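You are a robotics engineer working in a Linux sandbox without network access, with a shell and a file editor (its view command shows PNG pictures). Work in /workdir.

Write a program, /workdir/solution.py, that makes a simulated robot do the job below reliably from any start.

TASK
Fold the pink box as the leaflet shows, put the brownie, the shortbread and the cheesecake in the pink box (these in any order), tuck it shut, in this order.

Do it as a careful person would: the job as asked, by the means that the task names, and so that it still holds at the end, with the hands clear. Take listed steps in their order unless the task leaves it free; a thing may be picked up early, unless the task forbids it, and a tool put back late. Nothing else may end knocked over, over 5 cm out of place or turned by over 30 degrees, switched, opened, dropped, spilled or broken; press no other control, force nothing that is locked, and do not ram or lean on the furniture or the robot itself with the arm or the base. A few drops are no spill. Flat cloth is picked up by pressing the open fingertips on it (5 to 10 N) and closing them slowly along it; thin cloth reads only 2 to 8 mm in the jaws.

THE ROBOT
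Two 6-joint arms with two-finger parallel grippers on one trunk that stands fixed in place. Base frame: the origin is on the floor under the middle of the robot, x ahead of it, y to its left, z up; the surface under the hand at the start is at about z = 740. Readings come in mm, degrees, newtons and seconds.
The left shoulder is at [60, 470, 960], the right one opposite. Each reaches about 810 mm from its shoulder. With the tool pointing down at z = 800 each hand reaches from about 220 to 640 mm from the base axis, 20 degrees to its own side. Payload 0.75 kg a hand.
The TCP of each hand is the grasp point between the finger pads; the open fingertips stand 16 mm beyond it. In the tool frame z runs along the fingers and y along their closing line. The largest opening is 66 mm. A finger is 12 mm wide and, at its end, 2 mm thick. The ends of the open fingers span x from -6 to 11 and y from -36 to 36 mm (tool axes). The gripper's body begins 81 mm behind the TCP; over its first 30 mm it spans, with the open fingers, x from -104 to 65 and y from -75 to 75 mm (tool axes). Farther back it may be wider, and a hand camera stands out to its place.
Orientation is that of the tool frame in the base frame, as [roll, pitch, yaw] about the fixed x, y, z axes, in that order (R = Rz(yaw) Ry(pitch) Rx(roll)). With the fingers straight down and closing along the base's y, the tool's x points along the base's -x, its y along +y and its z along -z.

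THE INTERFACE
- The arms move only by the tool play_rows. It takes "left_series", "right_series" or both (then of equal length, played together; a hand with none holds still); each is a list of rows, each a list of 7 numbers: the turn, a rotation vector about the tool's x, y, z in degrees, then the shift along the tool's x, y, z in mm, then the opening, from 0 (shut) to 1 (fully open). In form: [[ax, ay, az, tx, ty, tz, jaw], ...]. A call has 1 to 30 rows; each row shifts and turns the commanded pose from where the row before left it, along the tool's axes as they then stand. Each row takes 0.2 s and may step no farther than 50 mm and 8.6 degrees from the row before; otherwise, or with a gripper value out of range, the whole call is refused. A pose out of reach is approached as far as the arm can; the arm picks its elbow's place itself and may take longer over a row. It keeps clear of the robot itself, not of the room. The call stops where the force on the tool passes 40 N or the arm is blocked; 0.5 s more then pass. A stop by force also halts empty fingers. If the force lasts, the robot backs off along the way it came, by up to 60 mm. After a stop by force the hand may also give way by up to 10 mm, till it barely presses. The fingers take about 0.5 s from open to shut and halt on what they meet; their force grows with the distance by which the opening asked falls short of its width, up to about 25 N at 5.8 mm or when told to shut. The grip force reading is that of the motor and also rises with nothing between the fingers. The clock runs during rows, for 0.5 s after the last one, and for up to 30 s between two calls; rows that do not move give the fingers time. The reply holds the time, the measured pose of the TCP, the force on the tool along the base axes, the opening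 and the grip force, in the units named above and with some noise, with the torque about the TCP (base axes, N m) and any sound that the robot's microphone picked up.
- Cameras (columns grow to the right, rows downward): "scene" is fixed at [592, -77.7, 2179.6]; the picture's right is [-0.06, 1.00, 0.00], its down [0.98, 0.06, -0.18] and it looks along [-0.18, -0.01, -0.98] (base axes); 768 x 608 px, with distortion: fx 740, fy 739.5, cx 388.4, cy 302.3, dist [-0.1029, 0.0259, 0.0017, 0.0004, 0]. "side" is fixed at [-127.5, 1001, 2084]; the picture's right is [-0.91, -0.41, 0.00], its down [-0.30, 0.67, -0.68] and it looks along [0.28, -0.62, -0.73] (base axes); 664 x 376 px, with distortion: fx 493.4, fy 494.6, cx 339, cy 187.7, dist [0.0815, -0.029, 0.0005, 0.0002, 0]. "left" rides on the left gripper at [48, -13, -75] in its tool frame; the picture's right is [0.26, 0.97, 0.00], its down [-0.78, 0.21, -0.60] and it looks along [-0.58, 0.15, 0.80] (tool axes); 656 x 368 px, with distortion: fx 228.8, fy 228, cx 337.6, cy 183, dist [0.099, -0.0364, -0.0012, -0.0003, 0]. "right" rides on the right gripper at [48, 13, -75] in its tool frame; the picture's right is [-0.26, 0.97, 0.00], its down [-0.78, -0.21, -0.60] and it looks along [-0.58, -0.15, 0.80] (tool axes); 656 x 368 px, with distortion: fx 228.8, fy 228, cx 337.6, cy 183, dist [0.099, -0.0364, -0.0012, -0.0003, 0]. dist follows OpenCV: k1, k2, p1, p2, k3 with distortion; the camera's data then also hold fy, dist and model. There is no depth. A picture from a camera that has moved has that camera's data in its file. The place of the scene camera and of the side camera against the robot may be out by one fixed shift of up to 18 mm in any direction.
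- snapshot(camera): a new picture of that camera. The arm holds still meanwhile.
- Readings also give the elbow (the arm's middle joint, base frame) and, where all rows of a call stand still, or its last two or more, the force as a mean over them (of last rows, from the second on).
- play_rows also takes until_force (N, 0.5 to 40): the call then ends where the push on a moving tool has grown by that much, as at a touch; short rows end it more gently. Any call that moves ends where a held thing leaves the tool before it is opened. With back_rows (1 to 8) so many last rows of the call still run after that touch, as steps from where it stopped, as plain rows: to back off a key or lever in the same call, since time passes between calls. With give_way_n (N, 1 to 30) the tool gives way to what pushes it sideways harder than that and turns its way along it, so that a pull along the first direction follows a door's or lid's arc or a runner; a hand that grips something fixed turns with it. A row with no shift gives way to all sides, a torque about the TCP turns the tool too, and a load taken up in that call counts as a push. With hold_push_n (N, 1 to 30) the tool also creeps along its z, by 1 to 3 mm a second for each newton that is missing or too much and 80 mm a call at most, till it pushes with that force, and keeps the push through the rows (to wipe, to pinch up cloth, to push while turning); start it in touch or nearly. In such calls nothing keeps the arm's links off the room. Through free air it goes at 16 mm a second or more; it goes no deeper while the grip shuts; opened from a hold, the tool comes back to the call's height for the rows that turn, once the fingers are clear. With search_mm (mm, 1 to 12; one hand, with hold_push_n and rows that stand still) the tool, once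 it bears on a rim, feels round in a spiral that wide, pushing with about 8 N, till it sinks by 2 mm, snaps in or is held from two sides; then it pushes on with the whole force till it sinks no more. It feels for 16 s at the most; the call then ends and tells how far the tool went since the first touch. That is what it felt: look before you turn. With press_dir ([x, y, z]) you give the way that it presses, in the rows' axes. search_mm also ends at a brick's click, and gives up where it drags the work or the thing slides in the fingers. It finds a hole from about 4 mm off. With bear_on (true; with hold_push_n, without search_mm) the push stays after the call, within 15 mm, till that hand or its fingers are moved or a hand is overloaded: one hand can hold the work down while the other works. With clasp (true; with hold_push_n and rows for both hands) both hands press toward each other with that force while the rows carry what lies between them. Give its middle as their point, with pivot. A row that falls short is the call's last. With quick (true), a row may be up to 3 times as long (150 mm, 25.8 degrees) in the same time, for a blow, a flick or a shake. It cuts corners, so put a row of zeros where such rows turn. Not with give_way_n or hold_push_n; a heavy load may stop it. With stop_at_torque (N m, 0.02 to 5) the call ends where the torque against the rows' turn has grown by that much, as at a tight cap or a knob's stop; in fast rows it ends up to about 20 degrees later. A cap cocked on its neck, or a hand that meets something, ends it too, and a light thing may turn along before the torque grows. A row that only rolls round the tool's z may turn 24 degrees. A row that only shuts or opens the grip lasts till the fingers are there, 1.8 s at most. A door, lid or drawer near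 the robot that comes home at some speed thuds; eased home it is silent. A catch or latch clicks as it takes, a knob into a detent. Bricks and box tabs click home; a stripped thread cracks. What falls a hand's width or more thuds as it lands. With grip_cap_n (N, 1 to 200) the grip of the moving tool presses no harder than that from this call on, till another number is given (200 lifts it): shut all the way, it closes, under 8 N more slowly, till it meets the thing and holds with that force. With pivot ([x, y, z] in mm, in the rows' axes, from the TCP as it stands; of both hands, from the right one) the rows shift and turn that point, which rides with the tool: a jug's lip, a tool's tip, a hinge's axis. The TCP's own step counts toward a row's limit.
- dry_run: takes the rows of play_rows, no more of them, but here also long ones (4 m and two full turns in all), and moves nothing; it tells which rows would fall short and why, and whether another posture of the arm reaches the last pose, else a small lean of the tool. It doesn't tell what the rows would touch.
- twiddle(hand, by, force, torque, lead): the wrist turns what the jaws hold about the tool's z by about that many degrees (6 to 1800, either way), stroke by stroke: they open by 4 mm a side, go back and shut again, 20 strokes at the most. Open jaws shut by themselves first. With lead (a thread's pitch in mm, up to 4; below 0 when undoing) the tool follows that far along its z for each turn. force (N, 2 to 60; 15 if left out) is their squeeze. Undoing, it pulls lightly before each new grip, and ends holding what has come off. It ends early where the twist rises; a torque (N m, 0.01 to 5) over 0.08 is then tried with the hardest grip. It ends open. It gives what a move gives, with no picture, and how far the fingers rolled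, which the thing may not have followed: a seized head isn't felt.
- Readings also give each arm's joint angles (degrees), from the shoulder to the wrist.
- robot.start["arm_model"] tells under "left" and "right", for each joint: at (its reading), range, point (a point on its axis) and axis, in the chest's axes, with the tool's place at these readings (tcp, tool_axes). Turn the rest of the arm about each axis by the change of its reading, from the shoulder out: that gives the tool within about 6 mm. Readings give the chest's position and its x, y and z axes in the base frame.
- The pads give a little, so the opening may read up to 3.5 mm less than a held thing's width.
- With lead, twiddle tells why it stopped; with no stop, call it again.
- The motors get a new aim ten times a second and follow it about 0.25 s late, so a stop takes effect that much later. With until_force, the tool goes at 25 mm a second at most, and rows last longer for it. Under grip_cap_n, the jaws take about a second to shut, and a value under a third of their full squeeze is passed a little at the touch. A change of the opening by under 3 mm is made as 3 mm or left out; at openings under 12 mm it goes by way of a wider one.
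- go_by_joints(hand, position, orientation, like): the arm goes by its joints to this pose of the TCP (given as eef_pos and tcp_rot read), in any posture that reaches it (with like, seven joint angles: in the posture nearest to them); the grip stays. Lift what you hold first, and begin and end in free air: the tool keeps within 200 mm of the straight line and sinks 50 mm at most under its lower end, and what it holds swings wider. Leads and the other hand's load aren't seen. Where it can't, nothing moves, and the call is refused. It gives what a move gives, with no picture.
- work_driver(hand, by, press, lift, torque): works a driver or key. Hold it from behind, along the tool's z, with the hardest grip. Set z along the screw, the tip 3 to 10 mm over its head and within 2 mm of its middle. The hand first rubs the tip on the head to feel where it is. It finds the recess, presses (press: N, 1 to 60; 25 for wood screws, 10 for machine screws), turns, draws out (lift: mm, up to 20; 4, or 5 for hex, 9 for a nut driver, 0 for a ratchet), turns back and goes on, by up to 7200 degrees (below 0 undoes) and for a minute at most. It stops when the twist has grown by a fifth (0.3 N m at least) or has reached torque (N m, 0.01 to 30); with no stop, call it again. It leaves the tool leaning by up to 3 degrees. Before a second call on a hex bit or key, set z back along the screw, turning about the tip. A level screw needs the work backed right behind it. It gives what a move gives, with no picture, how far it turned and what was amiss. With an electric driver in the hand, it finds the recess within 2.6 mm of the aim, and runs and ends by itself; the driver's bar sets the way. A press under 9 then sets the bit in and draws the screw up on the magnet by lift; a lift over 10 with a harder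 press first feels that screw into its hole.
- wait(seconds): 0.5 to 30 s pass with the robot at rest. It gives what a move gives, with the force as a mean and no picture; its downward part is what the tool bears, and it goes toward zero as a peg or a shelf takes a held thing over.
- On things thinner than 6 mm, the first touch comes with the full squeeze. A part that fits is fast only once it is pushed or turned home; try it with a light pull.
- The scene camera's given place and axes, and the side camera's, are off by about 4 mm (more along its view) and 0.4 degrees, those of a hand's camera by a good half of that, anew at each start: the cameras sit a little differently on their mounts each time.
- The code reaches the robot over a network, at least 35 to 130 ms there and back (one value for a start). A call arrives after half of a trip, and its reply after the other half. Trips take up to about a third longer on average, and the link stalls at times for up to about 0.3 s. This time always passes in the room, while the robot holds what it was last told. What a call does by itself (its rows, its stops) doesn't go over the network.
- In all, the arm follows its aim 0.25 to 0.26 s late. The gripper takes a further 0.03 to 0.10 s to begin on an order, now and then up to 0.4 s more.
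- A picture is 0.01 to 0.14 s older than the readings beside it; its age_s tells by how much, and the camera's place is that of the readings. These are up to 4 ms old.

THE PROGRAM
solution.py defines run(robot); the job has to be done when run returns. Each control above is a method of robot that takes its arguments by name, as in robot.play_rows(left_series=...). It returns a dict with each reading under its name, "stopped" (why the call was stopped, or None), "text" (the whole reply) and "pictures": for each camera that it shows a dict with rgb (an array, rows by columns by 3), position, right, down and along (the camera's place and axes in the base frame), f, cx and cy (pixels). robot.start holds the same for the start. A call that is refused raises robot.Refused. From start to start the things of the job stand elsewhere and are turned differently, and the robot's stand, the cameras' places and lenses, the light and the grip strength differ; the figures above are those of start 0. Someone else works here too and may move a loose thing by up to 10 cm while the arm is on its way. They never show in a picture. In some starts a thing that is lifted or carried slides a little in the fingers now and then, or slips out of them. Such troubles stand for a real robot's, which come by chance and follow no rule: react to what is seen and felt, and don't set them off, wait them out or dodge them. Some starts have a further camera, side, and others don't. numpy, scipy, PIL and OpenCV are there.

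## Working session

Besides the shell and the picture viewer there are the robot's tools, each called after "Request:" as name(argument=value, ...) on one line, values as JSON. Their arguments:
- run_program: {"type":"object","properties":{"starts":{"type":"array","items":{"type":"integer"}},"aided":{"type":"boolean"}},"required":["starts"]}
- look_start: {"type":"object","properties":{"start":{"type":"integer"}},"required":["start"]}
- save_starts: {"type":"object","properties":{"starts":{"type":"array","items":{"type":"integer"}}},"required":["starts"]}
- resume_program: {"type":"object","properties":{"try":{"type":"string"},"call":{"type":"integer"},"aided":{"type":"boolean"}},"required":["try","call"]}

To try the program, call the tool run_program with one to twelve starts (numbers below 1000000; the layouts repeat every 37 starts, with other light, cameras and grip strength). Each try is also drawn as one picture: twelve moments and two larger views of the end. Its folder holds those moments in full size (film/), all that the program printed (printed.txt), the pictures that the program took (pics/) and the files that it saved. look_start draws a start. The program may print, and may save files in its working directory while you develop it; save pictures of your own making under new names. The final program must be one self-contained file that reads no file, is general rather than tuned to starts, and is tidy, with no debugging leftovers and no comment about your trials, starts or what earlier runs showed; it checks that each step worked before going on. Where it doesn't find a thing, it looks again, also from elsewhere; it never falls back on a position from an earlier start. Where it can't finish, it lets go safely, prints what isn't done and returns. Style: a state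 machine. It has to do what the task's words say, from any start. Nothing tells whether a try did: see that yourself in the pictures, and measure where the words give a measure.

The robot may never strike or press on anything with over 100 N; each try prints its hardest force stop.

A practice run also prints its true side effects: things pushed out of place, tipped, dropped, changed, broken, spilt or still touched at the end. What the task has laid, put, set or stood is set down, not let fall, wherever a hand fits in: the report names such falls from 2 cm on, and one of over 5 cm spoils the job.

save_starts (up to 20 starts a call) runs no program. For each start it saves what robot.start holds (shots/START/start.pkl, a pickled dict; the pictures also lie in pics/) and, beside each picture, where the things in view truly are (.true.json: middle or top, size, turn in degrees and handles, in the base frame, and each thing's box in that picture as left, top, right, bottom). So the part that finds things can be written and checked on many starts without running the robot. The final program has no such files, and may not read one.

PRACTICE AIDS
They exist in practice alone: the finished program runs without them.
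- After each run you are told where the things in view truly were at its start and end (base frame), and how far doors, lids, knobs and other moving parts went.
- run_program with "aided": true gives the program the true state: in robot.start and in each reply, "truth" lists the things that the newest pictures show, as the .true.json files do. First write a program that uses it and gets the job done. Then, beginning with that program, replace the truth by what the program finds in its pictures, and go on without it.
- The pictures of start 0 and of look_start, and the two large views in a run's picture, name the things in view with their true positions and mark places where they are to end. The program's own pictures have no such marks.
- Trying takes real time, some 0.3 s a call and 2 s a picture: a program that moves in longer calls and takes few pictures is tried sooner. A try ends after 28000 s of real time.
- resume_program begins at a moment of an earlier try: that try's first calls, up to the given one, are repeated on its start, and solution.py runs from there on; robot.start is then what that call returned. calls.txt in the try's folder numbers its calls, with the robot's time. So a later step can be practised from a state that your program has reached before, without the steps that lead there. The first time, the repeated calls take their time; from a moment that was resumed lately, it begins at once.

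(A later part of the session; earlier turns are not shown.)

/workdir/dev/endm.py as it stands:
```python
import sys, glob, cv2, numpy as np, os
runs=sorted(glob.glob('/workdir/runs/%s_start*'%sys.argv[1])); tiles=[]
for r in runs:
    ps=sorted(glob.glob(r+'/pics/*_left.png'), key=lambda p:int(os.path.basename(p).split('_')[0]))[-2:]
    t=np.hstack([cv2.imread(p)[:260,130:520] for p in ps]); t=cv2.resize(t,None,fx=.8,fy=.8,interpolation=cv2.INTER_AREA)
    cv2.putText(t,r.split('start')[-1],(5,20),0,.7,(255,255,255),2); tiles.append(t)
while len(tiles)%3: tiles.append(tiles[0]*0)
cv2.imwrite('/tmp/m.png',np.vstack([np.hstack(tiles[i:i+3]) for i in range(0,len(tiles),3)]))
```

Request:
run_program(starts=[727,728,729,730,731,732,733,734,735,736,737,738])

```text
start 727: the program ran to its end; ended at 2987 s after 1153 calls; force stops 0; side effects: none; picture: runs/133_start727/film.png
truly, at the start (base frame, mm): pink box middle [457.0, -237.0, 741.0], turned -144.0 degrees; brownie middle [321.0, 41.0, 751.0], turned 72.0 degrees; pink box inside top [458.0, -239.0, 743.0], turned -144.0 degrees; shortbread middle [521.0, 11.0, 749.0], turned 103.0 degrees; cheesecake middle [510.0, 158.0, 751.0], turned -140.0 degrees; pink box back wall middle [529.0, -336.0, 741.0], turned to -0.0 degrees (shut 90.0, open 0.0); pink box right back ear middle [435.0, -405.0, 741.0], turned to 0.0 degrees (shut 90.0, open 0.0); pink box right side middle [362.0, -307.0, 741.0], turned to 0.0 degrees (shut 90.0, open 0.0); pink box lid middle [599.0, -430.0, 741.0], turned to 0.0 degrees (shut 90.0, open 0.0); pink box right lid wing middle [514.0, -496.0, 741.0], turned to 0.0 degrees (shut 90.0, open 0.0); pink box left back ear middle [623.0, -266.0, 741.0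], turned to 0.0 degrees (shut 90.0, open 0.0); pink box left side middle [551.0, -168.0, 741.0], turned to 0.0 degrees (shut 90.0, open 0.0); pink box front wall middle [384.0, -139.0, 741.0], turned to -0.0 degrees (shut 90.0, open 0.0); pink box right front ear middle [290.0, -208.0, 741.0], turned to -0.0 degrees (shut 90.0, open 0.0); pink box left lid wing middle [687.0, -369.0, 741.0], turned to 0.0 degrees (shut 90.0, open 0.0); pink box wall top middle [367.0, -116.0, 741.0], turned to -0.0 degrees (shut 90.0, open 0.0)
truly, at the end (base frame, mm): pink box middle [368.0, 13.0, 741.0], turned 179.0 degrees; brownie middle [361.0, -17.0, 754.0], turned 89.0 degrees; pink box inside top [368.0, 12.0, 743.0], turned 179.0 degrees; shortbread middle [331.0, 50.0, 752.0], turned 178.0 degrees; cheesecake middle [408.0, 45.0, 754.0], turned -2.0 degrees; brass vane wheel middle [624.0, 580.0, 805.0], turned -90.0 degrees; steel bell bracket middle [509.0, 700.0, 779.0], turned -90.0 degrees; pink box wall top middle [370.0, 107.0, 793.0], turned to 89.8 degrees (shut 90.0, open 0.0); pink box right front ear middle [307.0, 108.0, 767.0], turned to 89.6 degrees (shut 90.0, open 0.0); chime parts board middle [586.0, 635.0, 786.0], turned -90.0 degrees; pink box front wall middle [370.0, 110.0, 767.0], turned to 89.4 degrees (shut 90.0, open 0.0); pink box inner wall middle [370.0, 103.0, 767.0], turned to 89.5 degrees (shut 90.0, open 0.0); pink box lid flap middle [370.0, 99.0, 770.0], turned to 86.9 degrees (shut 90.0, open 0.0)
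truly, parts that move: pink box back wall turns from 90 (shut) to 0 (open) degrees: -0 at the start, -1 to 90.5 on the way, 87.3 at the end; pink box right back ear turns from 90 (shut) to 0 (open) degrees: 0 at the start, -2.4 to 153.8 on the way, 89.4 at the end; pink box right side turns from 90 (shut) to 0 (open) degrees: 0 at the start, 0 to 135.3 on the way, 89.3 at the end; pink box lid turns from 90 (shut) to 0 (open) degrees: 0 at the start, -1.5 to 92.9 on the way, 92.9 at the end; pink box right lid wing turns from 90 (shut) to 0 (open) degrees: 0 at the start, 0 to 153.4 on the way, 91.3 at the end; pink box left back ear turns from 90 (shut) to 0 (open) degrees: 0 at the start, -4.6 to 152.2 on the way, 89.4 at the end; pink box left side turns from 90 (shut) to 0 (open) degrees: 0 at the start, 0 to 137.6 on the way, 89.3 at the end; pink box front wall turns from 90 (shut) to 0 (open) degrees: -0 at the start, -0.2 to 90.6 on the way, 89.4 at the end
Done: survey the table
Done: calibrate the arms
Done: set the cakes aside
Done: lay the blank straight
Done: raise the far side
Done: raise the near side
Done: turn in the far back ear
Done: turn in the near back ear
Done: turn in the near front ear
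Done: turn in the far front ear
Done: raise the inner wall
Done: lock the front wall
Done: press its rim level
Done: raise the far wing
Done: raise the flap
Done: raise the near wing
Done: square the near back ear
Done: square the far back ear
Done: raise the back wall
Done: put in the cheesecake
Done: put in the shortbread
Trouble (put in the brownie): the brownie is no longer there
Done: put in the brownie
Done: tuck the box shut
Done: press the lid level

start 728: the program ran to its end; ended at 2759 s after 1082 calls; force stops 0; side effects: none; picture: runs/133_start728/film.png
truly, at the start (base frame, mm): pink box middle [302.0, -167.0, 741.0], turned 164.0 degrees; brownie middle [599.0, 83.0, 751.0], turned -151.0 degrees; pink box inside top [301.0, -168.0, 743.0], turned 164.0 degrees; shortbread middle [319.0, 153.0, 749.0], turned 51.0 degrees; cheesecake middle [409.0, 167.0, 751.0], turned 46.0 degrees; pink box left side middle [414.0, -200.0, 741.0], turned to 0.0 degrees (shut 90.0, open 0.0); pink box left front ear middle [448.0, -82.0, 741.0], turned to -0.0 degrees (shut 90.0, open 0.0); pink box front wall middle [336.0, -49.0, 741.0], turned to -0.0 degrees (shut 90.0, open 0.0); pink box left back ear middle [380.0, -316.0, 741.0], turned to 0.0 degrees (shut 90.0, open 0.0); pink box wall top middle [344.0, -22.0, 741.0], turned to -0.0 degrees (shut 90.0, open 0.0); pink box back wall middle [267.0, -284.0, 741.0], turned to -0.0 degrees (shut 90.0, open 0.0); pink box inner wall middle [352.0, 6.0, 741.0], turned to 0.0 degrees (shut 90.0, open 0.0); pink box right side middle [189.0, -134.0, 741.0], turned to 0.0 degrees (shut 90.0, open 0.0); pink box right front ear middle [224.0, -16.0, 741.0], turned to -0.0 degrees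 (shut 90.0, open 0.0); pink box right back ear middle [155.0, -250.0, 741.0], turned to 0.0 degrees (shut 90.0, open 0.0); pink box left lid wing middle [336.0, -430.0, 741.0], turned to 0.0 degrees (shut 90.0, open 0.0)
truly, at the end (base frame, mm): pink box middle [374.0, 18.0, 741.0], turned 180.0 degrees; brownie middle [368.0, -13.0, 754.0], turned -90.0 degrees; pink box inside top [374.0, 17.0, 743.0], turned 180.0 degrees; shortbread middle [338.0, 53.0, 752.0], turned 179.0 degrees; cheesecake middle [414.0, 52.0, 754.0], turned 179.0 degrees; brass vane wheel middle [574.0, 680.0, 805.0], turned -90.0 degrees; pink box wall top middle [374.0, 112.0, 793.0], turned to 89.5 degrees (shut 90.0, open 0.0); steel bell bracket middle [459.0, 800.0, 779.0], turned -90.0 degrees; pink box right front ear middle [312.0, 112.0, 767.0], turned to 89.6 degrees (shut 90.0, open 0.0); chime parts board middle [536.0, 735.0, 786.0], turned -90.0 degrees
truly, parts that move: pink box left side turns from 90 (shut) to 0 (open) degrees: 0 at the start, 0 to 136.4 on the way, 89.4 at the end; pink box left front ear turns from 90 (shut) to 0 (open) degrees: -0 at the start, -2.7 to 140 on the way, 89.6 at the end; pink box front wall turns from 90 (shut) to 0 (open) degrees: -0 at the start, -0.2 to 90.6 on the way, 89.4 at the end; pink box left back ear turns from 90 (shut) to 0 (open) degrees: 0 at the start, -2.8 to 152.8 on the way, 89.4 at the end; pink box wall top turns from 90 (shut) to 0 (open) degrees: -0 at the start, -0.5 to 93.8 on the way, 89.5 at the end; pink box back wall turns from 90 (shut) to 0 (open) degrees: -0 at the start, -1.3 to 90.5 on the way, 87.3 at the end; pink box inner wall turns from 90 (shut) to 0 (open) degrees: 0 at the start, 0 to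 126.4 on the way, 89.7 at the end; pink box right side turns from 90 (shut) to 0 (open) degrees: 0 at the start, 0 to 137 on the way, 89.2 at the end
Done: survey the table
Done: calibrate the arms
Trouble (set the cakes aside): the shortbread is no longer there
Done: set the cakes aside
Done: lay the blank straight
Done: raise the far side
Done: raise the near side
Done: turn in the far back ear
Done: turn in the near back ear
Done: turn in the near front ear
Done: turn in the far front ear
Done: raise the inner wall
Done: lock the front wall
Done: press its rim level
Done: raise the far wing
Done: raise the flap
Done: raise the near wing
Done: square the near back ear
Done: square the far back ear
Done: raise the back wall
Done: put in the cheesecake
Done: put in the shortbread
Done: put in the brownie
Done: tuck the box shut
Done: press the lid level

start 729: the program ran to its end; ended at 3027 s after 1105 calls; force stops 0; side effects: none; picture: runs/133_start729/film.png
truly, at the start (base frame, mm): pink box middle [472.0, -159.0, 741.0], turned 155.0 degrees; brownie middle [412.0, 64.0, 751.0], turned -141.0 degrees; pink box inside top [471.0, -160.0, 743.0], turned 155.0 degrees; shortbread middle [429.0, 194.0, 749.0], turned -169.0 degrees; cheesecake middle [283.0, 24.0, 751.0], turned 68.0 degrees; pink box right back ear middle [314.0, -219.0, 741.0], turned to 0.0 degrees (shut 90.0, open 0.0); pink box right side middle [366.0, -108.0, 741.0], turned to 0.0 degrees (shut 90.0, open 0.0); pink box right front ear middle [418.0, 2.0, 741.0], turned to -0.0 degrees (shut 90.0, open 0.0); pink box back wall middle [419.0, -269.0, 741.0], turned to -0.0 degrees (shut 90.0, open 0.0); pink box right lid wing middle [271.0, -332.0,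 741.0], turned to 0.0 degrees (shut 90.0, open 0.0); pink box lid middle [369.0, -375.0, 741.0], turned to 0.0 degrees (shut 90.0, open 0.0); pink box inner wall middle [549.0, 4.0, 741.0], turned to 0.0 degrees (shut 90.0, open 0.0); pink box wall top middle [537.0, -22.0, 741.0], turned to -0.0 degrees (shut 90.0, open 0.0); pink box front wall middle [524.0, -48.0, 741.0], turned to -0.0 degrees (shut 90.0, open 0.0); pink box left back ear middle [525.0, -319.0, 741.0], turned to 0.0 degrees (shut 90.0, open 0.0); pink box left side middle [578.0, -209.0, 741.0], turned to 0.0 degrees (shut 90.0, open 0.0)
truly, at the end (base frame, mm): pink box middle [363.0, 26.0, 741.0], turned 178.0 degrees; brownie middle [354.0, -3.0, 754.0], turned -92.0 degrees; pink box inside top [363.0, 25.0, 743.0], turned 178.0 degrees; shortbread middle [324.0, 63.0, 752.0], turned -3.0 degrees; cheesecake middle [404.0, 59.0, 754.0], turned 178.0 degrees; pink box wall top middle [366.0, 120.0, 793.0], turned to 86.6 degrees (shut 90.0, open 0.0); pink box right front ear middle [303.0, 122.0, 767.0], turned to 89.6 degrees (shut 90.0, open 0.0); pink box front wall middle [366.0, 123.0, 767.0], turned to 89.4 degrees (shut 90.0, open 0.0)
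truly, parts that move: pink box right back ear turns from 90 (shut) to 0 (open) degrees: 0 at the start, -1.3 to 151.1 on the way, 89.6 at the end; pink box right side turns from 90 (shut) to 0 (open) degrees: 0 at the start, 0 to 135.1 on the way, 89.3 at the end; pink box right front ear turns from 90 (shut) to 0 (open) degrees: -0 at the start, -1.3 to 137.9 on the way, 89.6 at the end; pink box back wall turns from 90 (shut) to 0 (open) degrees: -0 at the start, -1 to 90.5 on the way, 87.8 at the end; pink box right lid wing turns from 90 (shut) to 0 (open) degrees: 0 at the start, 0 to 160.4 on the way, 95.5 at the end; pink box lid turns from 90 (shut) to 0 (open) degrees: 0 at the start, -1.6 to 92.7 on the way, 92.7 at the end; pink box inner wall turns from 90 (shut) to 0 (open) degrees: 0 at the start, 0 to 128.9 on the way, 92.6 at the end; pink box wall top turns from 90 (shut) to 0 (open) degrees: -0 at the start, -0 to 90.1 on the way, 86.6 at the end
Done: survey the table
Done: calibrate the arms
Done: set the cakes aside
Done: lay the blank straight
Done: raise the far side
Done: raise the near side
Done: turn in the far back ear
Done: turn in the near back ear
Done: turn in the near front ear
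Done: turn in the far front ear
Done: raise the inner wall
Trouble (lock the front wall): the inner wall did not roll over
Done: lock the front wall
Done: press its rim level
Done: raise the far wing
Done: raise the flap
Done: raise the near wing
Done: square the near back ear
Done: square the far back ear
Done: raise the back wall
Done: put in the cheesecake
Done: put in the shortbread
Done: put in the brownie
Done: tuck the box shut
Done: press the lid level

start 730: the program ran to its end; ended at 2822 s after 1107 calls; force stops 0; side effects: none; picture: runs/133_start730/film.png
truly, at the start (base frame, mm): pink box middle [460.0, -187.0, 741.0], turned 160.0 degrees; brownie middle [294.0, 42.0, 751.0], turned 91.0 degrees; pink box inside top [460.0, -189.0, 743.0], turned 160.0 degrees; shortbread middle [543.0, 84.0, 749.0], turned 120.0 degrees; cheesecake middle [487.0, 217.0, 751.0], turned -107.0 degrees; pink box right back ear middle [309.0, -262.0, 741.0], turned to 0.0 degrees (shut 90.0, open 0.0); pink box right side middle [350.0, -147.0, 741.0], turned to 0.0 degrees (shut 90.0, open 0.0); pink box right front ear middle [392.0, -32.0, 741.0], turned to -0.0 degrees (shut 90.0, open 0.0); pink box back wall middle [419.0, -302.0, 741.0], turned to -0.0 degrees (shut 90.0, open 0.0); pink box right lid wing middle [277.0, -379.0, 741.0], turned to 0.0 degrees (shut 90.0, open 0.0); pink box lid middle [379.0, -412.0, 741.0], turned to 0.0 degrees (shut 90.0, open 0.0); pink box inner wall middle [522.0, -18.0, 741.0], turned to 0.0 degrees (shut 90.0, open 0.0); pink box front wall middle [502.0, -72.0, 741.0], turned to -0.0 degrees (shut 90.0, open 0.0); pink box wall top middle [512.0, -45.0, 741.0], turned to -0.0 degrees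 (shut 90.0, open 0.0); pink box left back ear middle [529.0, -342.0, 741.0], turned to 0.0 degrees (shut 90.0, open 0.0); pink box left side middle [570.0, -227.0, 741.0], turned to 0.0 degrees (shut 90.0, open 0.0)
truly, at the end (base frame, mm): pink box middle [358.0, 22.0, 741.0], turned 179.0 degrees; brownie middle [351.0, -9.0, 754.0], turned 179.0 degrees; pink box inside top [358.0, 20.0, 743.0], turned 179.0 degrees; shortbread middle [321.0, 58.0, 752.0], turned 178.0 degrees; cheesecake middle [398.0, 55.0, 754.0], turned -2.0 degrees; pink box wall top middle [360.0, 115.0, 792.0], turned to 90.5 degrees (shut 90.0, open 0.0); pink box right front ear middle [298.0, 116.0, 767.0], turned to 89.6 degrees (shut 90.0, open 0.0); pink box front wall middle [360.0, 118.0, 767.0], turned to 89.4 degrees (shut 90.0, open 0.0); brass vane wheel middle [624.0, 680.0, 805.0], turned -90.0 degrees
truly, parts that move: pink box right back ear turns from 90 (shut) to 0 (open) degrees: 0 at the start, -0.3 to 152.4 on the way, 89.4 at the end; pink box right side turns from 90 (shut) to 0 (open) degrees: 0 at the start, 0 to 133 on the way, 89.3 at the end; pink box right front ear turns from 90 (shut) to 0 (open) degrees: -0 at the start, -0.5 to 140.3 on the way, 89.6 at the end; pink box back wall turns from 90 (shut) to 0 (open) degrees: -0 at the start, -1.3 to 90.5 on the way, 87.5 at the end; pink box right lid wing turns from 90 (shut) to 0 (open) degrees: 0 at the start, 0 to 153.1 on the way, 91.3 at the end; pink box lid turns from 90 (shut) to 0 (open) degrees: 0 at the start, -1.4 to 93 on the way, 93 at the end; pink box inner wall turns from 90 (shut) to 0 (open) degrees: 0 at the start, 0 to 123.6 on the way, 88.7 at the end; pink box front wall turns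 from 90 (shut) to 0 (open) degrees: -0 at the start, -0.2 to 91.3 on the way, 89.4 at the end
Done: survey the table
Done: calibrate the arms
Done: set the cakes aside
Done: lay the blank straight
Done: raise the far side
Done: raise the near side
Done: turn in the far back ear
Done: turn in the near back ear
Done: turn in the near front ear
Done: turn in the far front ear
Done: raise the inner wall
Done: lock the front wall
Done: press its rim level
Done: raise the far wing
Done: raise the flap
Done: raise the near wing
Done: square the near back ear
Done: square the far back ear
Done: raise the back wall
Done: put in the cheesecake
Done: put in the shortbread
Done: put in the brownie
Done: tuck the box shut
Done: press the lid level

start 731: the program ran to its end; ended at 2788 s after 1057 calls; force stops 0; side effects: none; picture: runs/133_start731/film.png
truly, at the start (base frame, mm): pink box middle [391.0, -136.0, 741.0], turned 173.0 degrees; brownie middle [310.0, 288.0, 751.0], turned 165.0 degrees; pink box inside top [391.0, -138.0, 743.0], turned 173.0 degrees; shortbread middle [572.0, 90.0, 749.0], turned 61.0 degrees; cheesecake middle [412.0, 207.0, 751.0], turned -18.0 degrees; pink box front wall middle [406.0, -15.0, 741.0], turned to -0.0 degrees (shut 90.0, open 0.0); pink box right front ear middle [290.0, 0.0, 741.0], turned to -0.0 degrees (shut 90.0, open 0.0); pink box wall top middle [410.0, 14.0, 741.0], turned to -0.0 degrees (shut 90.0, open 0.0); pink box right side middle [275.0, -122.0, 741.0], turned to 0.0 degrees (shut 90.0, open 0.0); pink box inner wall middle [413.0, 42.0, 741.0], turned to 0.0 degrees (shut 90.0, open 0.0); pink box left front ear middle [522.0, -29.0, 741.0], turned to -0.0 degrees (shut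 90.0, open 0.0); pink box left side middle [507.0, -151.0, 741.0], turned to 0.0 degrees (shut 90.0, open 0.0); pink box back wall middle [376.0, -258.0, 741.0], turned to -0.0 degrees (shut 90.0, open 0.0); pink box right back ear middle [260.0, -243.0, 741.0], turned to 0.0 degrees (shut 90.0, open 0.0); pink box left back ear middle [492.0, -272.0, 741.0], turned to 0.0 degrees (shut 90.0, open 0.0); pink box lid middle [361.0, -374.0, 741.0], turned to 0.0 degrees (shut 90.0, open 0.0)
truly, at the end (base frame, mm): pink box middle [368.0, 21.0, 741.0], turned 178.0 degrees; brownie middle [361.0, -13.0, 754.0], turned 178.0 degrees; pink box inside top [368.0, 19.0, 743.0], turned 178.0 degrees; shortbread middle [330.0, 57.0, 752.0], turned 178.0 degrees; cheesecake middle [411.0, 52.0, 754.0], turned -2.0 degrees; pink box wall top middle [372.0, 114.0, 793.0], turned to 88.6 degrees (shut 90.0, open 0.0); brass vane wheel middle [574.0, 730.0, 805.0], turned -90.0 degrees; pink box right front ear middle [309.0, 116.0, 767.0], turned to 89.6 degrees (shut 90.0, open 0.0); pink box front wall middle [372.0, 117.0, 767.0], turned to 89.4 degrees (shut 90.0, open 0.0); pink box inner wall middle [371.0, 110.0, 768.0], turned to 90.6 degrees (shut 90.0, open 0.0)
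truly, parts that move: pink box front wall turns from 90 (shut) to 0 (open) degrees: -0 at the start, -0.9 to 90.5 on the way, 89.4 at the end; pink box right front ear turns from 90 (shut) to 0 (open) degrees: -0 at the start, -5.2 to 138.5 on the way, 89.6 at the end; pink box wall top turns from 90 (shut) to 0 (open) degrees: -0 at the start, -0 to 94.3 on the way, 88.6 at the end; pink box right side turns from 90 (shut) to 0 (open) degrees: 0 at the start, 0 to 138.1 on the way, 89.3 at the end; pink box inner wall turns from 90 (shut) to 0 (open) degrees: 0 at the start, 0 to 125 on the way, 90.6 at the end; pink box left front ear turns from 90 (shut) to 0 (open) degrees: -0 at the start, -5.8 to 141 on the way, 89.6 at the end; pink box left side turns from 90 (shut) to 0 (open) degrees: 0 at the start, 0 to 138.5 on the way, 89.8 at the end; pink box back wall turns from 90 (shut) to 0 (open) degrees: -0 at the start, -1.2 to 90.5 on the way, 87.5 at the end
Done: survey the table
Done: calibrate the arms
Done: set the cakes aside
Done: lay the blank straight
Done: raise the far side
Done: raise the near side
Done: turn in the far back ear
Done: turn in the near back ear
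Done: turn in the near front ear
Done: turn in the far front ear
Done: raise the inner wall
Done: lock the front wall
Done: press its rim level
Done: raise the far wing
Done: raise the flap
Done: raise the near wing
Done: square the near back ear
Done: square the far back ear
Done: raise the back wall
Done: put in the cheesecake
Done: put in the shortbread
Done: put in the brownie
Done: tuck the box shut
Done: press the lid level

start 732: the program ran to its end; ended at 2750 s after 1071 calls; force stops 0; side effects: none; picture: runs/133_start732/film.png
truly, at the start (base frame, mm): pink box middle [464.0, -276.0, 741.0], turned 171.0 degrees; brownie middle [357.0, 201.0, 751.0], turned 121.0 degrees; pink box inside top [463.0, -278.0, 743.0], turned 171.0 degrees; shortbread middle [317.0, 85.0, 749.0], turned 93.0 degrees; cheesecake middle [463.0, 9.0, 751.0], turned -135.0 degrees; pink box back wall middle [444.0, -397.0, 741.0], turned to -0.0 degrees (shut 90.0, open 0.0); pink box left side middle [579.0, -295.0, 741.0], turned to 0.0 degrees (shut 90.0, open 0.0); pink box left back ear middle [559.0, -415.0, 741.0], turned to 0.0 degrees (shut 90.0, open 0.0); pink box right side middle [348.0, -257.0, 741.0], turned to 0.0 degrees (shut 90.0, open 0.0); pink box right back ear middle [328.0, -377.0, 741.0], turned to 0.0 degrees (shut 90.0, open 0.0); pink box front wall middle [484.0, -155.0, 741.0], turned to -0.0 degrees (shut 90.0, open 0.0); pink box lid middle [425.0, -512.0, 741.0], turned to 0.0 degrees (shut 90.0, open 0.0); pink box wall top middle [488.0, -127.0, 741.0], turned to -0.0 degrees (shut 90.0, open 0.0); pink box left front ear middle [599.0, -174.0, 741.0], turned to -0.0 degrees (shut 90.0, open 0.0); pink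 box right front ear middle [368.0, -136.0, 741.0], turned to -0.0 degrees (shut 90.0, open 0.0); pink box left lid wing middle [530.0, -533.0, 741.0], turned to 0.0 degrees (shut 90.0, open 0.0)
truly, at the end (base frame, mm): pink box middle [369.0, 17.0, 741.0], turned 179.0 degrees; brownie middle [360.0, -9.0, 754.0], turned 179.0 degrees; pink box inside top [369.0, 15.0, 743.0], turned 179.0 degrees; shortbread middle [332.0, 51.0, 752.0], turned 179.0 degrees; cheesecake middle [408.0, 49.0, 754.0], turned -2.0 degrees; pink box wall top middle [370.0, 110.0, 793.0], turned to 88.6 degrees (shut 90.0, open 0.0); pink box right front ear middle [308.0, 111.0, 767.0], turned to 89.6 degrees (shut 90.0, open 0.0); pink box front wall middle [370.0, 114.0, 767.0], turned to 89.4 degrees (shut 90.0, open 0.0)
truly, parts that move: pink box back wall turns from 90 (shut) to 0 (open) degrees: -0 at the start, -1.1 to 90.5 on the way, 88.3 at the end; pink box left side turns from 90 (shut) to 0 (open) degrees: 0 at the start, 0 to 134 on the way, 89.3 at the end; pink box left back ear turns from 90 (shut) to 0 (open) degrees: 0 at the start, -0.3 to 151.5 on the way, 90 at the end; pink box right side turns from 90 (shut) to 0 (open) degrees: 0 at the start, 0 to 137.8 on the way, 89.3 at the end; pink box right back ear turns from 90 (shut) to 0 (open) degrees: 0 at the start, -4.9 to 154.1 on the way, 89.5 at the end; pink box front wall turns from 90 (shut) to 0 (open) degrees: -0 at the start, -0.2 to 91.7 on the way, 89.4 at the end; pink box lid turns from 90 (shut) to 0 (open) degrees: 0 at the start, -1.4 to 92.4 on the way, 92.4 at the end; pink box wall top turns from 90 (shut) to 0 (open) degrees: -0 at the start, -0.2 to 93.9 on the way, 88.6 at the end
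Done: survey the table
Done: calibrate the arms
Done: set the cakes aside
Done: lay the blank straight
Done: raise the far side
Done: raise the near side
Done: turn in the far back ear
Done: turn in the near back ear
Done: turn in the near front ear
Done: turn in the far front ear
Done: raise the inner wall
Done: lock the front wall
Done: press its rim level
Done: raise the far wing
Done: raise the flap
Done: raise the near wing
Done: square the near back ear
Done: square the far back ear
Done: raise the back wall
Done: put in the cheesecake
Done: put in the shortbread
Done: put in the brownie
Done: tuck the box shut
Done: press the lid level

start 733: the program ran to its end; ended at 2662 s after 1016 calls; force stops 0; side effects: none; picture: runs/133_start733/film.png
truly, at the start (base frame, mm): pink box middle [300.0, -71.0, 741.0], turned 179.0 degrees; brownie middle [314.0, 230.0, 751.0], turned 36.0 degrees; pink box inside top [300.0, -73.0, 743.0], turned 179.0 degrees; shortbread middle [481.0, 97.0, 749.0], turned -98.0 degrees; cheesecake middle [551.0, 303.0, 751.0], turned 41.0 degrees; pink box right side middle [183.0, -70.0, 741.0], turned to 0.0 degrees (shut 90.0, open 0.0); pink box front wall middle [302.0, 51.0, 741.0], turned to -0.0 degrees (shut 90.0, open 0.0); pink box back wall middle [299.0, -194.0, 741.0], turned to -0.0 degrees (shut 90.0, open 0.0); pink box left side middle [417.0, -73.0, 741.0], turned to 0.0 degrees (shut 90.0, open 0.0); pink box wall top middle [302.0, 80.0, 741.0], turned to -0.0 degrees (shut 90.0, open 0.0); pink box right front ear middle [185.0, 53.0, 741.0], turned to -0.0 degrees (shut 90.0, open 0.0); pink box right back ear middle [182.0, -191.0, 741.0], turned to 0.0 degrees (shut 90.0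, open 0.0); pink box inner wall middle [303.0, 108.0, 741.0], turned to 0.0 degrees (shut 90.0, open 0.0); pink box left front ear middle [419.0, 50.0, 741.0], turned to -0.0 degrees (shut 90.0, open 0.0); pink box left back ear middle [415.0, -195.0, 741.0], turned to 0.0 degrees (shut 90.0, open 0.0); pink box lid middle [297.0, -311.0, 741.0], turned to 0.0 degrees (shut 90.0, open 0.0)
truly, at the end (base frame, mm): pink box middle [369.0, 23.0, 741.0], turned -180.0 degrees; brownie middle [363.0, -10.0, 754.0], turned 90.0 degrees; pink box inside top [369.0, 22.0, 743.0], turned -180.0 degrees; shortbread middle [331.0, 59.0, 752.0], turned 0.0 degrees; cheesecake middle [407.0, 58.0, 754.0], turned 180.0 degrees; pink box wall top middle [368.0, 117.0, 793.0], turned to 89.3 degrees (shut 90.0, open 0.0); pink box right front ear middle [306.0, 117.0, 767.0], turned to 89.6 degrees (shut 90.0, open 0.0); pink box front wall middle [368.0, 120.0, 767.0], turned to 89.4 degrees (shut 90.0, open 0.0); pink box inner wall middle [368.0, 113.0, 767.0], turned to 89.9 degrees (shut 90.0, open 0.0); pink box lid flap middle [368.0, 109.0, 771.0], turned to 87.1 degrees (shut 90.0, open 0.0)
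truly, parts that move: pink box right side turns from 90 (shut) to 0 (open) degrees: 0 at the start, 0 to 132.8 on the way, 89.3 at the end; pink box front wall turns from 90 (shut) to 0 (open) degrees: -0 at the start, -0.2 to 92.5 on the way, 89.4 at the end; pink box back wall turns from 90 (shut) to 0 (open) degrees: -0 at the start, -0.7 to 90.5 on the way, 87.3 at the end; pink box left side turns from 90 (shut) to 0 (open) degrees: 0 at the start, 0 to 137.5 on the way, 89.3 at the end; pink box wall top turns from 90 (shut) to 0 (open) degrees: -0 at the start, -0.4 to 93.9 on the way, 89.3 at the end; pink box right front ear turns from 90 (shut) to 0 (open) degrees: -0 at the start, -0.2 to 138.9 on the way, 89.6 at the end; pink box right back ear turns from 90 (shut) to 0 (open) degrees: 0 at the start, -0.2 to 151.3 on the way, 89.4 at the end; pink box inner wall turns from 90 (shut) to 0 (open) degrees: 0 at the start, -0.1 to 133.3 on the way, 89.9 at the end
Done: survey the table
Done: calibrate the arms
Done: set the cakes aside
Done: lay the blank straight
Done: raise the far side
Done: raise the near side
Done: turn in the far back ear
Done: turn in the near back ear
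Done: turn in the near front ear
Done: turn in the far front ear
Done: raise the inner wall
Done: lock the front wall
Done: press its rim level
Done: raise the far wing
Done: raise the flap
Done: raise the near wing
Done: square the near back ear
Done: square the far back ear
Done: raise the back wall
Done: put in the cheesecake
Done: put in the shortbread
Done: put in the brownie
Done: tuck the box shut
Done: press the lid level

start 734: the program ran to its end; ended at 2882 s after 1082 calls; force stops 0; side effects: none; picture: runs/133_start734/film.png
truly, at the start (base frame, mm): pink box middle [366.0, -135.0, 741.0], turned 146.0 degrees; brownie middle [333.0, 163.0, 751.0], turned -108.0 degrees; pink box inside top [365.0, -136.0, 743.0], turned 146.0 degrees; shortbread middle [327.0, 234.0, 749.0], turned 176.0 degrees; cheesecake middle [452.0, 332.0, 751.0], turned -147.0 degrees; pink box right side middle [269.0, -69.0, 741.0], turned to 0.0 degrees (shut 90.0, open 0.0); pink box right front ear middle [338.0, 32.0, 741.0], turned to -0.0 degrees (shut 90.0, open 0.0); pink box front wall middle [434.0, -34.0, 741.0], turned to -0.0 degrees (shut 90.0, open 0.0); pink box wall top middle [451.0, -10.0, 741.0], turned to -0.0 degrees (shut 90.0, open 0.0); pink box right back ear middle [201.0, -170.0, 741.0], turned to 0.0 degrees (shut 90.0, open 0.0); pink box inner wall middle [467.0, 14.0, 741.0], turned to 0.0 degrees (shut 90.0, open 0.0); pink box back wall middle [298.0, -236.0, 741.0], turned to -0.0 degrees (shut 90.0, open 0.0); pink box left side middle [463.0, -200.0, 741.0], turned to -0.0 degrees (shut 90.0, open 0.0); pink box left front ear middle [532.0, -99.0, 741.0], turned to -0.0 degrees (shut 90.0, open 0.0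); pink box right lid wing middle [141.0, -276.0, 741.0], turned to 0.0 degrees (shut 90.0, open 0.0); pink box left back ear middle [395.0, -301.0, 741.0], turned to 0.0 degrees (shut 90.0, open 0.0)
truly, at the end (base frame, mm): pink box middle [364.0, 21.0, 741.0], turned 179.0 degrees; brownie middle [355.0, -6.0, 754.0], turned -1.0 degrees; pink box inside top [364.0, 20.0, 743.0], turned 179.0 degrees; shortbread middle [328.0, 57.0, 752.0], turned 179.0 degrees; cheesecake middle [403.0, 56.0, 754.0], turned -1.0 degrees; pink box wall top middle [366.0, 115.0, 793.0], turned to 90.5 degrees (shut 90.0, open 0.0); pink box right front ear middle [303.0, 116.0, 767.0], turned to 89.6 degrees (shut 90.0, open 0.0); pink box front wall middle [366.0, 118.0, 767.0], turned to 89.4 degrees (shut 90.0, open 0.0)
truly, parts that move: pink box right side turns from 90 (shut) to 0 (open) degrees: 0 at the start, 0 to 138.3 on the way, 89.3 at the end; pink box right front ear turns from 90 (shut) to 0 (open) degrees: -0 at the start, -5.5 to 138.1 on the way, 89.6 at the end; pink box front wall turns from 90 (shut) to 0 (open) degrees: -0 at the start, -0.9 to 91.2 on the way, 89.4 at the end; pink box wall top turns from 90 (shut) to 0 (open) degrees: -0 at the start, -0.3 to 93.8 on the way, 90.5 at the end; pink box right back ear turns from 90 (shut) to 0 (open) degrees: 0 at the start, -5.6 to 151.7 on the way, 89.4 at the end; pink box inner wall turns from 90 (shut) to 0 (open) degrees: 0 at the start, -0.1 to 128.7 on the way, 88.7 at the end; pink box back wall turns from 90 (shut) to 0 (open) degrees: -0 at the start, -0.7 to 90.1 on the way, 87.3 at the end; pink box left side turns from 90 (shut) to 0 (open) degrees: -0 at the start, -0 to 136.8 on the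 way, 89.7 at the end
Done: survey the table
Done: calibrate the arms
Done: set the cakes aside
Done: lay the blank straight
Done: raise the far side
Done: raise the near side
Done: turn in the far back ear
Done: turn in the near back ear
Done: turn in the near front ear
Done: turn in the far front ear
Done: raise the inner wall
Done: lock the front wall
Done: press its rim level
Done: raise the far wing
Done: raise the flap
Done: raise the near wing
Done: square the near back ear
Done: square the far back ear
Done: raise the back wall
Done: put in the cheesecake
Done: put in the shortbread
Trouble (put in the brownie): the brownie is no longer there
Done: put in the brownie
Done: tuck the box shut
Done: press the lid level

start 735: the program ran to its end; ended at 2726 s after 1044 calls; force stops 0; side effects: none; picture: runs/133_start735/film.png
truly, at the start (base frame, mm): pink box middle [426.0, -125.0, 741.0], turned 178.0 degrees; brownie middle [652.0, 94.0, 751.0], turned 30.0 degrees; pink box inside top [426.0, -127.0, 743.0], turned 178.0 degrees; shortbread middle [329.0, 158.0, 749.0], turned -36.0 degrees; cheesecake middle [460.0, 125.0, 751.0], turned -5.0 degrees; pink box inner wall middle [432.0, 54.0, 741.0], turned to 0.0 degrees (shut 90.0, open 0.0); pink box right side middle [309.0, -121.0, 741.0], turned to 0.0 degrees (shut 90.0, open 0.0); pink box wall top middle [431.0, 26.0, 741.0], turned to -0.0 degrees (shut 90.0, open 0.0); pink box right front ear middle [313.0, 1.0, 741.0], turned to -0.0 degrees (shut 90.0, open 0.0); pink box front wall middle [430.0, -3.0, 741.0], turned to -0.0 degrees (shut 90.0, open 0.0); pink box right back ear middle [305.0, -243.0, 741.0], turned to 0.0 degrees (shut 90.0, open 0.0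); pink box back wall middle [422.0, -247.0, 741.0], turned to -0.0 degrees (shut 90.0, open 0.0); pink box left front ear middle [547.0, -7.0, 741.0], turned to -0.0 degrees (shut 90.0, open 0.0); pink box left side middle [543.0, -129.0, 741.0], turned to 0.0 degrees (shut 90.0, open 0.0); pink box left back ear middle [538.0, -251.0, 741.0], turned to 0.0 degrees (shut 90.0, open 0.0); pink box right lid wing middle [310.0, -364.0, 741.0], turned to 0.0 degrees (shut 90.0, open 0.0)
truly, at the end (base frame, mm): pink box middle [366.0, 20.0, 741.0], turned 179.0 degrees; brownie middle [359.0, -10.0, 754.0], turned 89.0 degrees; pink box inside top [366.0, 19.0, 743.0], turned 179.0 degrees; shortbread middle [330.0, 55.0, 752.0], turned -2.0 degrees; cheesecake middle [408.0, 53.0, 754.0], turned 178.0 degrees; pink box wall top middle [368.0, 114.0, 792.0], turned to 90.6 degrees (shut 90.0, open 0.0); pink box right front ear middle [305.0, 115.0, 767.0], turned to 89.6 degrees (shut 90.0, open 0.0); pink box front wall middle [368.0, 117.0, 767.0], turned to 89.4 degrees (shut 90.0, open 0.0)
truly, parts that move: pink box inner wall turns from 90 (shut) to 0 (open) degrees: 0 at the start, 0 to 125.9 on the way, 88.6 at the end; pink box right side turns from 90 (shut) to 0 (open) degrees: 0 at the start, 0 to 139.1 on the way, 89.3 at the end; pink box wall top turns from 90 (shut) to 0 (open) degrees: -0 at the start, -0 to 94 on the way, 90.6 at the end; pink box right front ear turns from 90 (shut) to 0 (open) degrees: -0 at the start, -6.7 to 139.7 on the way, 89.6 at the end; pink box front wall turns from 90 (shut) to 0 (open) degrees: -0 at the start, -0.2 to 90.5 on the way, 89.4 at the end; pink box right back ear turns from 90 (shut) to 0 (open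) degrees: 0 at the start, -6.8 to 151.5 on the way, 89.4 at the end; pink box back wall turns from 90 (shut) to 0 (open) degrees: -0 at the start, -0.8 to 90.5 on the way, 87.2 at the end; pink box left front ear turns from 90 (shut) to 0 (open) degrees: -0 at the start, -3.9 to 137.4 on the way, 89.6 at the end
Done: survey the table
Done: calibrate the arms
Trouble (set the cakes aside): the cheesecake is no longer there
Done: set the cakes aside
Done: lay the blank straight
Done: raise the far side
Done: raise the near side
Done: turn in the far back ear
Done: turn in the near back ear
Done: turn in the near front ear
Done: turn in the far front ear
Done: raise the inner wall
Done: lock the front wall
Done: press its rim level
Done: raise the far wing
Done: raise the flap
Done: raise the near wing
Done: square the near back ear
Done: square the far back ear
Done: raise the back wall
Done: put in the cheesecake
Done: put in the shortbread
Done: put in the brownie
Done: tuck the box shut
Done: press the lid level

start 736: the program ran to its end; ended at 2700 s after 1007 calls; force stops 2, the hardest at 40 N; side effects: none; picture: runs/133_start736/film.png
truly, at the start (base frame, mm): pink box middle [285.0, -184.0, 741.0], turned 174.0 degrees; brownie middle [327.0, 240.0, 751.0], turned -19.0 degrees; pink box inside top [285.0, -186.0, 743.0], turned 174.0 degrees; shortbread middle [477.0, 39.0, 749.0], turned 110.0 degrees; cheesecake middle [372.0, 153.0, 751.0], turned -141.0 degrees; pink box left side middle [402.0, -197.0, 741.0], turned to 0.0 degrees (shut 90.0, open 0.0); pink box left back ear middle [389.0, -318.0, 741.0], turned to 0.0 degrees (shut 90.0, open 0.0); pink box left front ear middle [415.0, -75.0, 741.0], turned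 to -0.0 degrees (shut 90.0, open 0.0); pink box back wall middle [272.0, -306.0, 741.0], turned to -0.0 degrees (shut 90.0, open 0.0); pink box inner wall middle [305.0, -6.0, 741.0], turned to 0.0 degrees (shut 90.0, open 0.0); pink box front wall middle [299.0, -63.0, 741.0], turned to -0.0 degrees (shut 90.0, open 0.0); pink box wall top middle [302.0, -34.0, 741.0], turned to -0.0 degrees (shut 90.0, open 0.0); pink box right side middle [169.0, -172.0, 741.0], turned to 0.0 degrees (shut 90.0, open 0.0); pink box right front ear middle [182.0, -50.0, 741.0], turned to -0.0 degrees (shut 90.0, open 0.0); pink box left lid wing middle [366.0, -437.0, 741.0], turned to 0.0 degrees (shut 90.0, open 0.0); pink box lid middle [259.0, -422.0, 741.0], turned to 0.0 degrees (shut 90.0, open 0.0)
truly, at the end (base frame, mm): pink box middle [363.0, 18.0, 741.0], turned 178.0 degrees; brownie middle [356.0, -15.0, 754.0], turned -2.0 degrees; pink box inside top [363.0, 16.0, 743.0], turned 178.0 degrees; shortbread middle [327.0, 55.0, 752.0], turned 178.0 degrees; cheesecake middle [402.0, 51.0, 754.0], turned -2.0 degrees; brass vane wheel middle [574.0, 680.0, 805.0], turned -90.0 degrees; pink box wall top middle [366.0, 111.0, 792.0], turned to 90.9 degrees (shut 90.0, open 0.0); pink box front wall middle [366.0, 114.0, 767.0], turned to 89.4 degrees (shut 90.0, open 0.0)
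truly, parts that move: pink box left side turns from 90 (shut) to 0 (open) degrees: 0 at the start, 0 to 137.5 on the way, 89.6 at the end; pink box left back ear turns from 90 (shut) to 0 (open) degrees: 0 at the start, -4.5 to 154.9 on the way, 89.4 at the end; pink box left front ear turns from 90 (shut) to 0 (open) degrees: -0 at the start, -4.3 to 141 on the way, 89.6 at the end; pink box back wall turns from 90 (shut) to 0 (open) degrees: -0 at the start, -0.7 to 90.5 on the way, 87.3 at the end; pink box inner wall turns from 90 (shut) to 0 (open) degrees: 0 at the start, -0.1 to 121.8 on the way, 88.3 at the end; pink box front wall turns from 90 (shut) to 0 (open) degrees: -0 at the start, -0.2 to 90.6 on the way, 89.4 at the end; pink box wall top turns from 90 (shut) to 0 (open) degrees: -0 at the start, -0 to 93.9 on the way, 90.9 at the end; pink box right side turns from 90 (shut) to 0 (open) degrees: 0 at the start, 0 to 134.9 on the way, 89.5 at the end
Done: survey the table
Done: calibrate the arms
Done: set the cakes aside
Done: lay the blank straight
Done: raise the far side
Done: raise the near side
Done: turn in the far back ear
Done: turn in the near back ear
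Done: turn in the near front ear
Done: turn in the far front ear
Done: raise the inner wall
Done: lock the front wall
Done: press its rim level
Trouble (raise the far wing): stopped in row 4 (right hand): the force on the tool passed its limit at 40 N (the readings are from after the stop)
Done: raise the far wing
Done: raise the flap
Trouble (raise the near wing): stopped in row 4 (right hand): the force on the tool passed its limit at 40 N (the readings are from after the stop)
Done: raise the near wing
Done: square the near back ear
Done: square the far back ear
Done: raise the back wall
Done: put in the cheesecake
Done: put in the shortbread
Done: put in the brownie
Done: tuck the box shut
Done: press the lid level

start 737: the program ran to its end; ended at 2702 s after 1038 calls; force stops 0; side effects: none; picture: runs/133_start737/film.png
truly, at the start (base frame, mm): pink box middle [461.0, -94.0, 741.0], turned -180.0 degrees; brownie middle [587.0, 171.0, 751.0], turned -53.0 degrees; pink box inside top [461.0, -96.0, 743.0], turned -180.0 degrees; shortbread middle [490.0, 300.0, 749.0], turned 40.0 degrees; cheesecake middle [321.0, 182.0, 751.0], turned -92.0 degrees; pink box right side middle [344.0, -94.0, 741.0], turned to 0.0 degrees (shut 90.0, open 0.0); pink box right back ear middle [344.0, -216.0, 741.0], turned to 0.0 degrees (shut 90.0, open 0.0); pink box inner wall middle [460.0, 86.0, 741.0], turned to 0.0 degrees (shut 90.0, open 0.0); pink box right front ear middle [344.0, 28.0, 741.0], turned to -0.0 degrees (shut 90.0, open 0.0); pink box wall top middle [460.0, 57.0, 741.0], turned to -0.0 degrees (shut 90.0, open 0.0); pink box back wall middle [461.0, -216.0, 741.0], turned to -0.0 degrees (shut 90.0, open 0.0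); pink box front wall middle [461.0, 28.0, 741.0], turned to -0.0 degrees (shut 90.0, open 0.0); pink box right lid wing middle [355.0, -337.0, 741.0], turned to 0.0 degrees (shut 90.0, open 0.0); pink box left side middle [578.0, -93.0, 741.0], turned to 0.0 degrees (shut 90.0, open 0.0); pink box lid middle [462.0, -333.0, 741.0], turned to 0.0 degrees (shut 90.0, open 0.0); pink box left front ear middle [578.0, 29.0, 741.0], turned to -0.0 degrees (shut 90.0, open 0.0)
truly, at the end (base frame, mm): pink box middle [369.0, 21.0, 741.0], turned 179.0 degrees; brownie middle [363.0, -9.0, 754.0], turned -1.0 degrees; pink box inside top [369.0, 19.0, 743.0], turned 179.0 degrees; shortbread middle [330.0, 56.0, 752.0], turned 179.0 degrees; cheesecake middle [412.0, 54.0, 754.0], turned -1.0 degrees; pink box wall top middle [370.0, 114.0, 793.0], turned to 90.4 degrees (shut 90.0, open 0.0); pink box right front ear middle [308.0, 115.0, 767.0], turned to 89.6 degrees (shut 90.0, open 0.0); pink box front wall middle [370.0, 118.0, 767.0], turned to 89.4 degrees (shut 90.0, open 0.0)
truly, parts that move: pink box right side turns from 90 (shut) to 0 (open) degrees: 0 at the start, 0 to 138.3 on the way, 89.3 at the end; pink box right back ear turns from 90 (shut) to 0 (open) degrees: 0 at the start, -5.6 to 152.8 on the way, 89.4 at the end; pink box inner wall turns from 90 (shut) to 0 (open) degrees: 0 at the start, 0 to 124.9 on the way, 88.8 at the end; pink box right front ear turns from 90 (shut) to 0 (open) degrees: -0 at the start, -5.4 to 139.6 on the way, 89.6 at the end; pink box wall top turns from 90 (shut) to 0 (open) degrees: -0 at the start, -0 to 94.3 on the way, 90.4 at the end; pink box back wall turns from 90 (shut) to 0 (open) degrees: -0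 at the start, -1.2 to 90.5 on the way, 87 at the end; pink box front wall turns from 90 (shut) to 0 (open) degrees: -0 at the start, -0.2 to 90.6 on the way, 89.4 at the end; pink box right lid wing turns from 90 (shut) to 0 (open) degrees: 0 at the start, 0 to 152.5 on the way, 90.4 at the end
Done: survey the table
Done: calibrate the arms
Done: set the cakes aside
Done: lay the blank straight
Done: raise the far side
Done: raise the near side
Done: turn in the far back ear
Done: turn in the near back ear
Done: turn in the near front ear
Done: turn in the far front ear
Done: raise the inner wall
Done: lock the front wall
Done: press its rim level
Done: raise the far wing
Done: raise the flap
Done: raise the near wing
Done: square the near back ear
Done: square the far back ear
Done: raise the back wall
Done: put in the cheesecake
Done: put in the shortbread
Trouble (put in the brownie): the brownie is no longer there
Done: put in the brownie
Done: tuck the box shut
Done: press the lid level

start 738: the program ran to its end; ended at 2788 s after 1060 calls; force stops 0; side effects: none; picture: runs/133_start738/film.png
truly, at the start (base frame, mm): pink box middle [446.0, -186.0, 741.0], turned 158.0 degrees; brownie middle [505.0, 262.0, 751.0], turned 131.0 degrees; pink box inside top [446.0, -187.0, 743.0], turned 158.0 degrees; shortbread middle [372.0, 154.0, 749.0], turned 130.0 degrees; cheesecake middle [593.0, 102.0, 751.0], turned -157.0 degrees; pink box right side middle [338.0, -141.0, 741.0], turned to 0.0 degrees (shut 90.0, open 0.0); pink box right front ear middle [385.0, -28.0, 741.0], turned to -0.0 degrees (shut 90.0, open 0.0); pink box right back ear middle [292.0, -254.0, 741.0], turned to 0.0 degrees (shut 90.0, open 0.0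); pink box front wall middle [493.0, -72.0, 741.0], turned to -0.0 degrees (shut 90.0, open 0.0); pink box wall top middle [504.0, -46.0, 741.0], turned to -0.0 degrees (shut 90.0, open 0.0); pink box back wall middle [400.0, -299.0, 741.0], turned to -0.0 degrees (shut 90.0, open 0.0); pink box inner wall middle [514.0, -19.0, 741.0], turned to -0.0 degrees (shut 90.0, open 0.0); pink box right lid wing middle [255.0, -370.0, 741.0], turned to 0.0 degrees (shut 90.0, open 0.0); pink box left side middle [555.0, -230.0, 741.0], turned to -0.0 degrees (shut 90.0, open 0.0)
truly, at the end (base frame, mm): pink box middle [366.0, 21.0, 741.0], turned 179.0 degrees; brownie middle [359.0, -6.0, 754.0], turned 179.0 degrees; pink box inside top [366.0, 20.0, 743.0], turned 179.0 degrees; shortbread middle [331.0, 55.0, 752.0], turned 179.0 degrees; cheesecake middle [405.0, 53.0, 754.0], turned -1.0 degrees; pink box wall top middle [367.0, 115.0, 792.0], turned to 90.9 degrees (shut 90.0, open 0.0); pink box right front ear middle [305.0, 116.0, 767.0], turned to 89.6 degrees (shut 90.0, open 0.0); pink box front wall middle [367.0, 118.0, 767.0], turned to 89.4 degrees (shut 90.0, open 0.0); pink box inner wall middle [367.0, 111.0, 767.0], turned to 88.3 degrees (shut 90.0, open 0.0)
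truly, parts that move: pink box right side turns from 90 (shut) to 0 (open) degrees: 0 at the start, 0 to 138.4 on the way, 89.4 at the end; pink box right front ear turns from 90 (shut) to 0 (open) degrees: -0 at the start, -5.7 to 137.3 on the way, 89.6 at the end; pink box right back ear turns from 90 (shut) to 0 (open) degrees: 0 at the start, -5.9 to 152.5 on the way, 89.4 at the end; pink box front wall turns from 90 (shut) to 0 (open) degrees: -0 at the start, -0.2 to 90.6 on the way, 89.4 at the end; pink box wall top turns from 90 (shut) to 0 (open) degrees: -0 at the start, -0 to 93.9 on the way, 90.9 at the end; pink box back wall turns from 90 (shut) to 0 (open) degrees: -0 at the start, -1.1 to 90.5 on the way, 87 at the end; pink box inner wall turns from 90 (shut) to 0 (open) degrees: -0 at the start, -0.2 to 124.1 on the way, 88.3 at the end; pink box right lid wing turns from 90 (shut) to 0 (open) degrees: 0 at the start, 0 to 155.2 on the way, 92.3 at the end
Done: survey the table
Done: calibrate the arms
Done: set the cakes aside
Done: lay the blank straight
Done: raise the far side
Done: raise the near side
Done: turn in the far back ear
Done: turn in the near back ear
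Done: turn in the near front ear
Done: turn in the far front ear
Done: raise the inner wall
Done: lock the front wall
Done: press its rim level
Done: raise the far wing
Done: raise the flap
Done: raise the near wing
Done: square the near back ear
Done: square the far back ear
Done: raise the back wall
Done: put in the cheesecake
Done: put in the shortbread
Done: put in the brownie
Done: tuck the box shut
Done: press the lid level
```

```bash
cd /workdir && python3 dev/endm.py 133; cmp solution.py /tmp/final_d.py && echo same
```

```text
same
```

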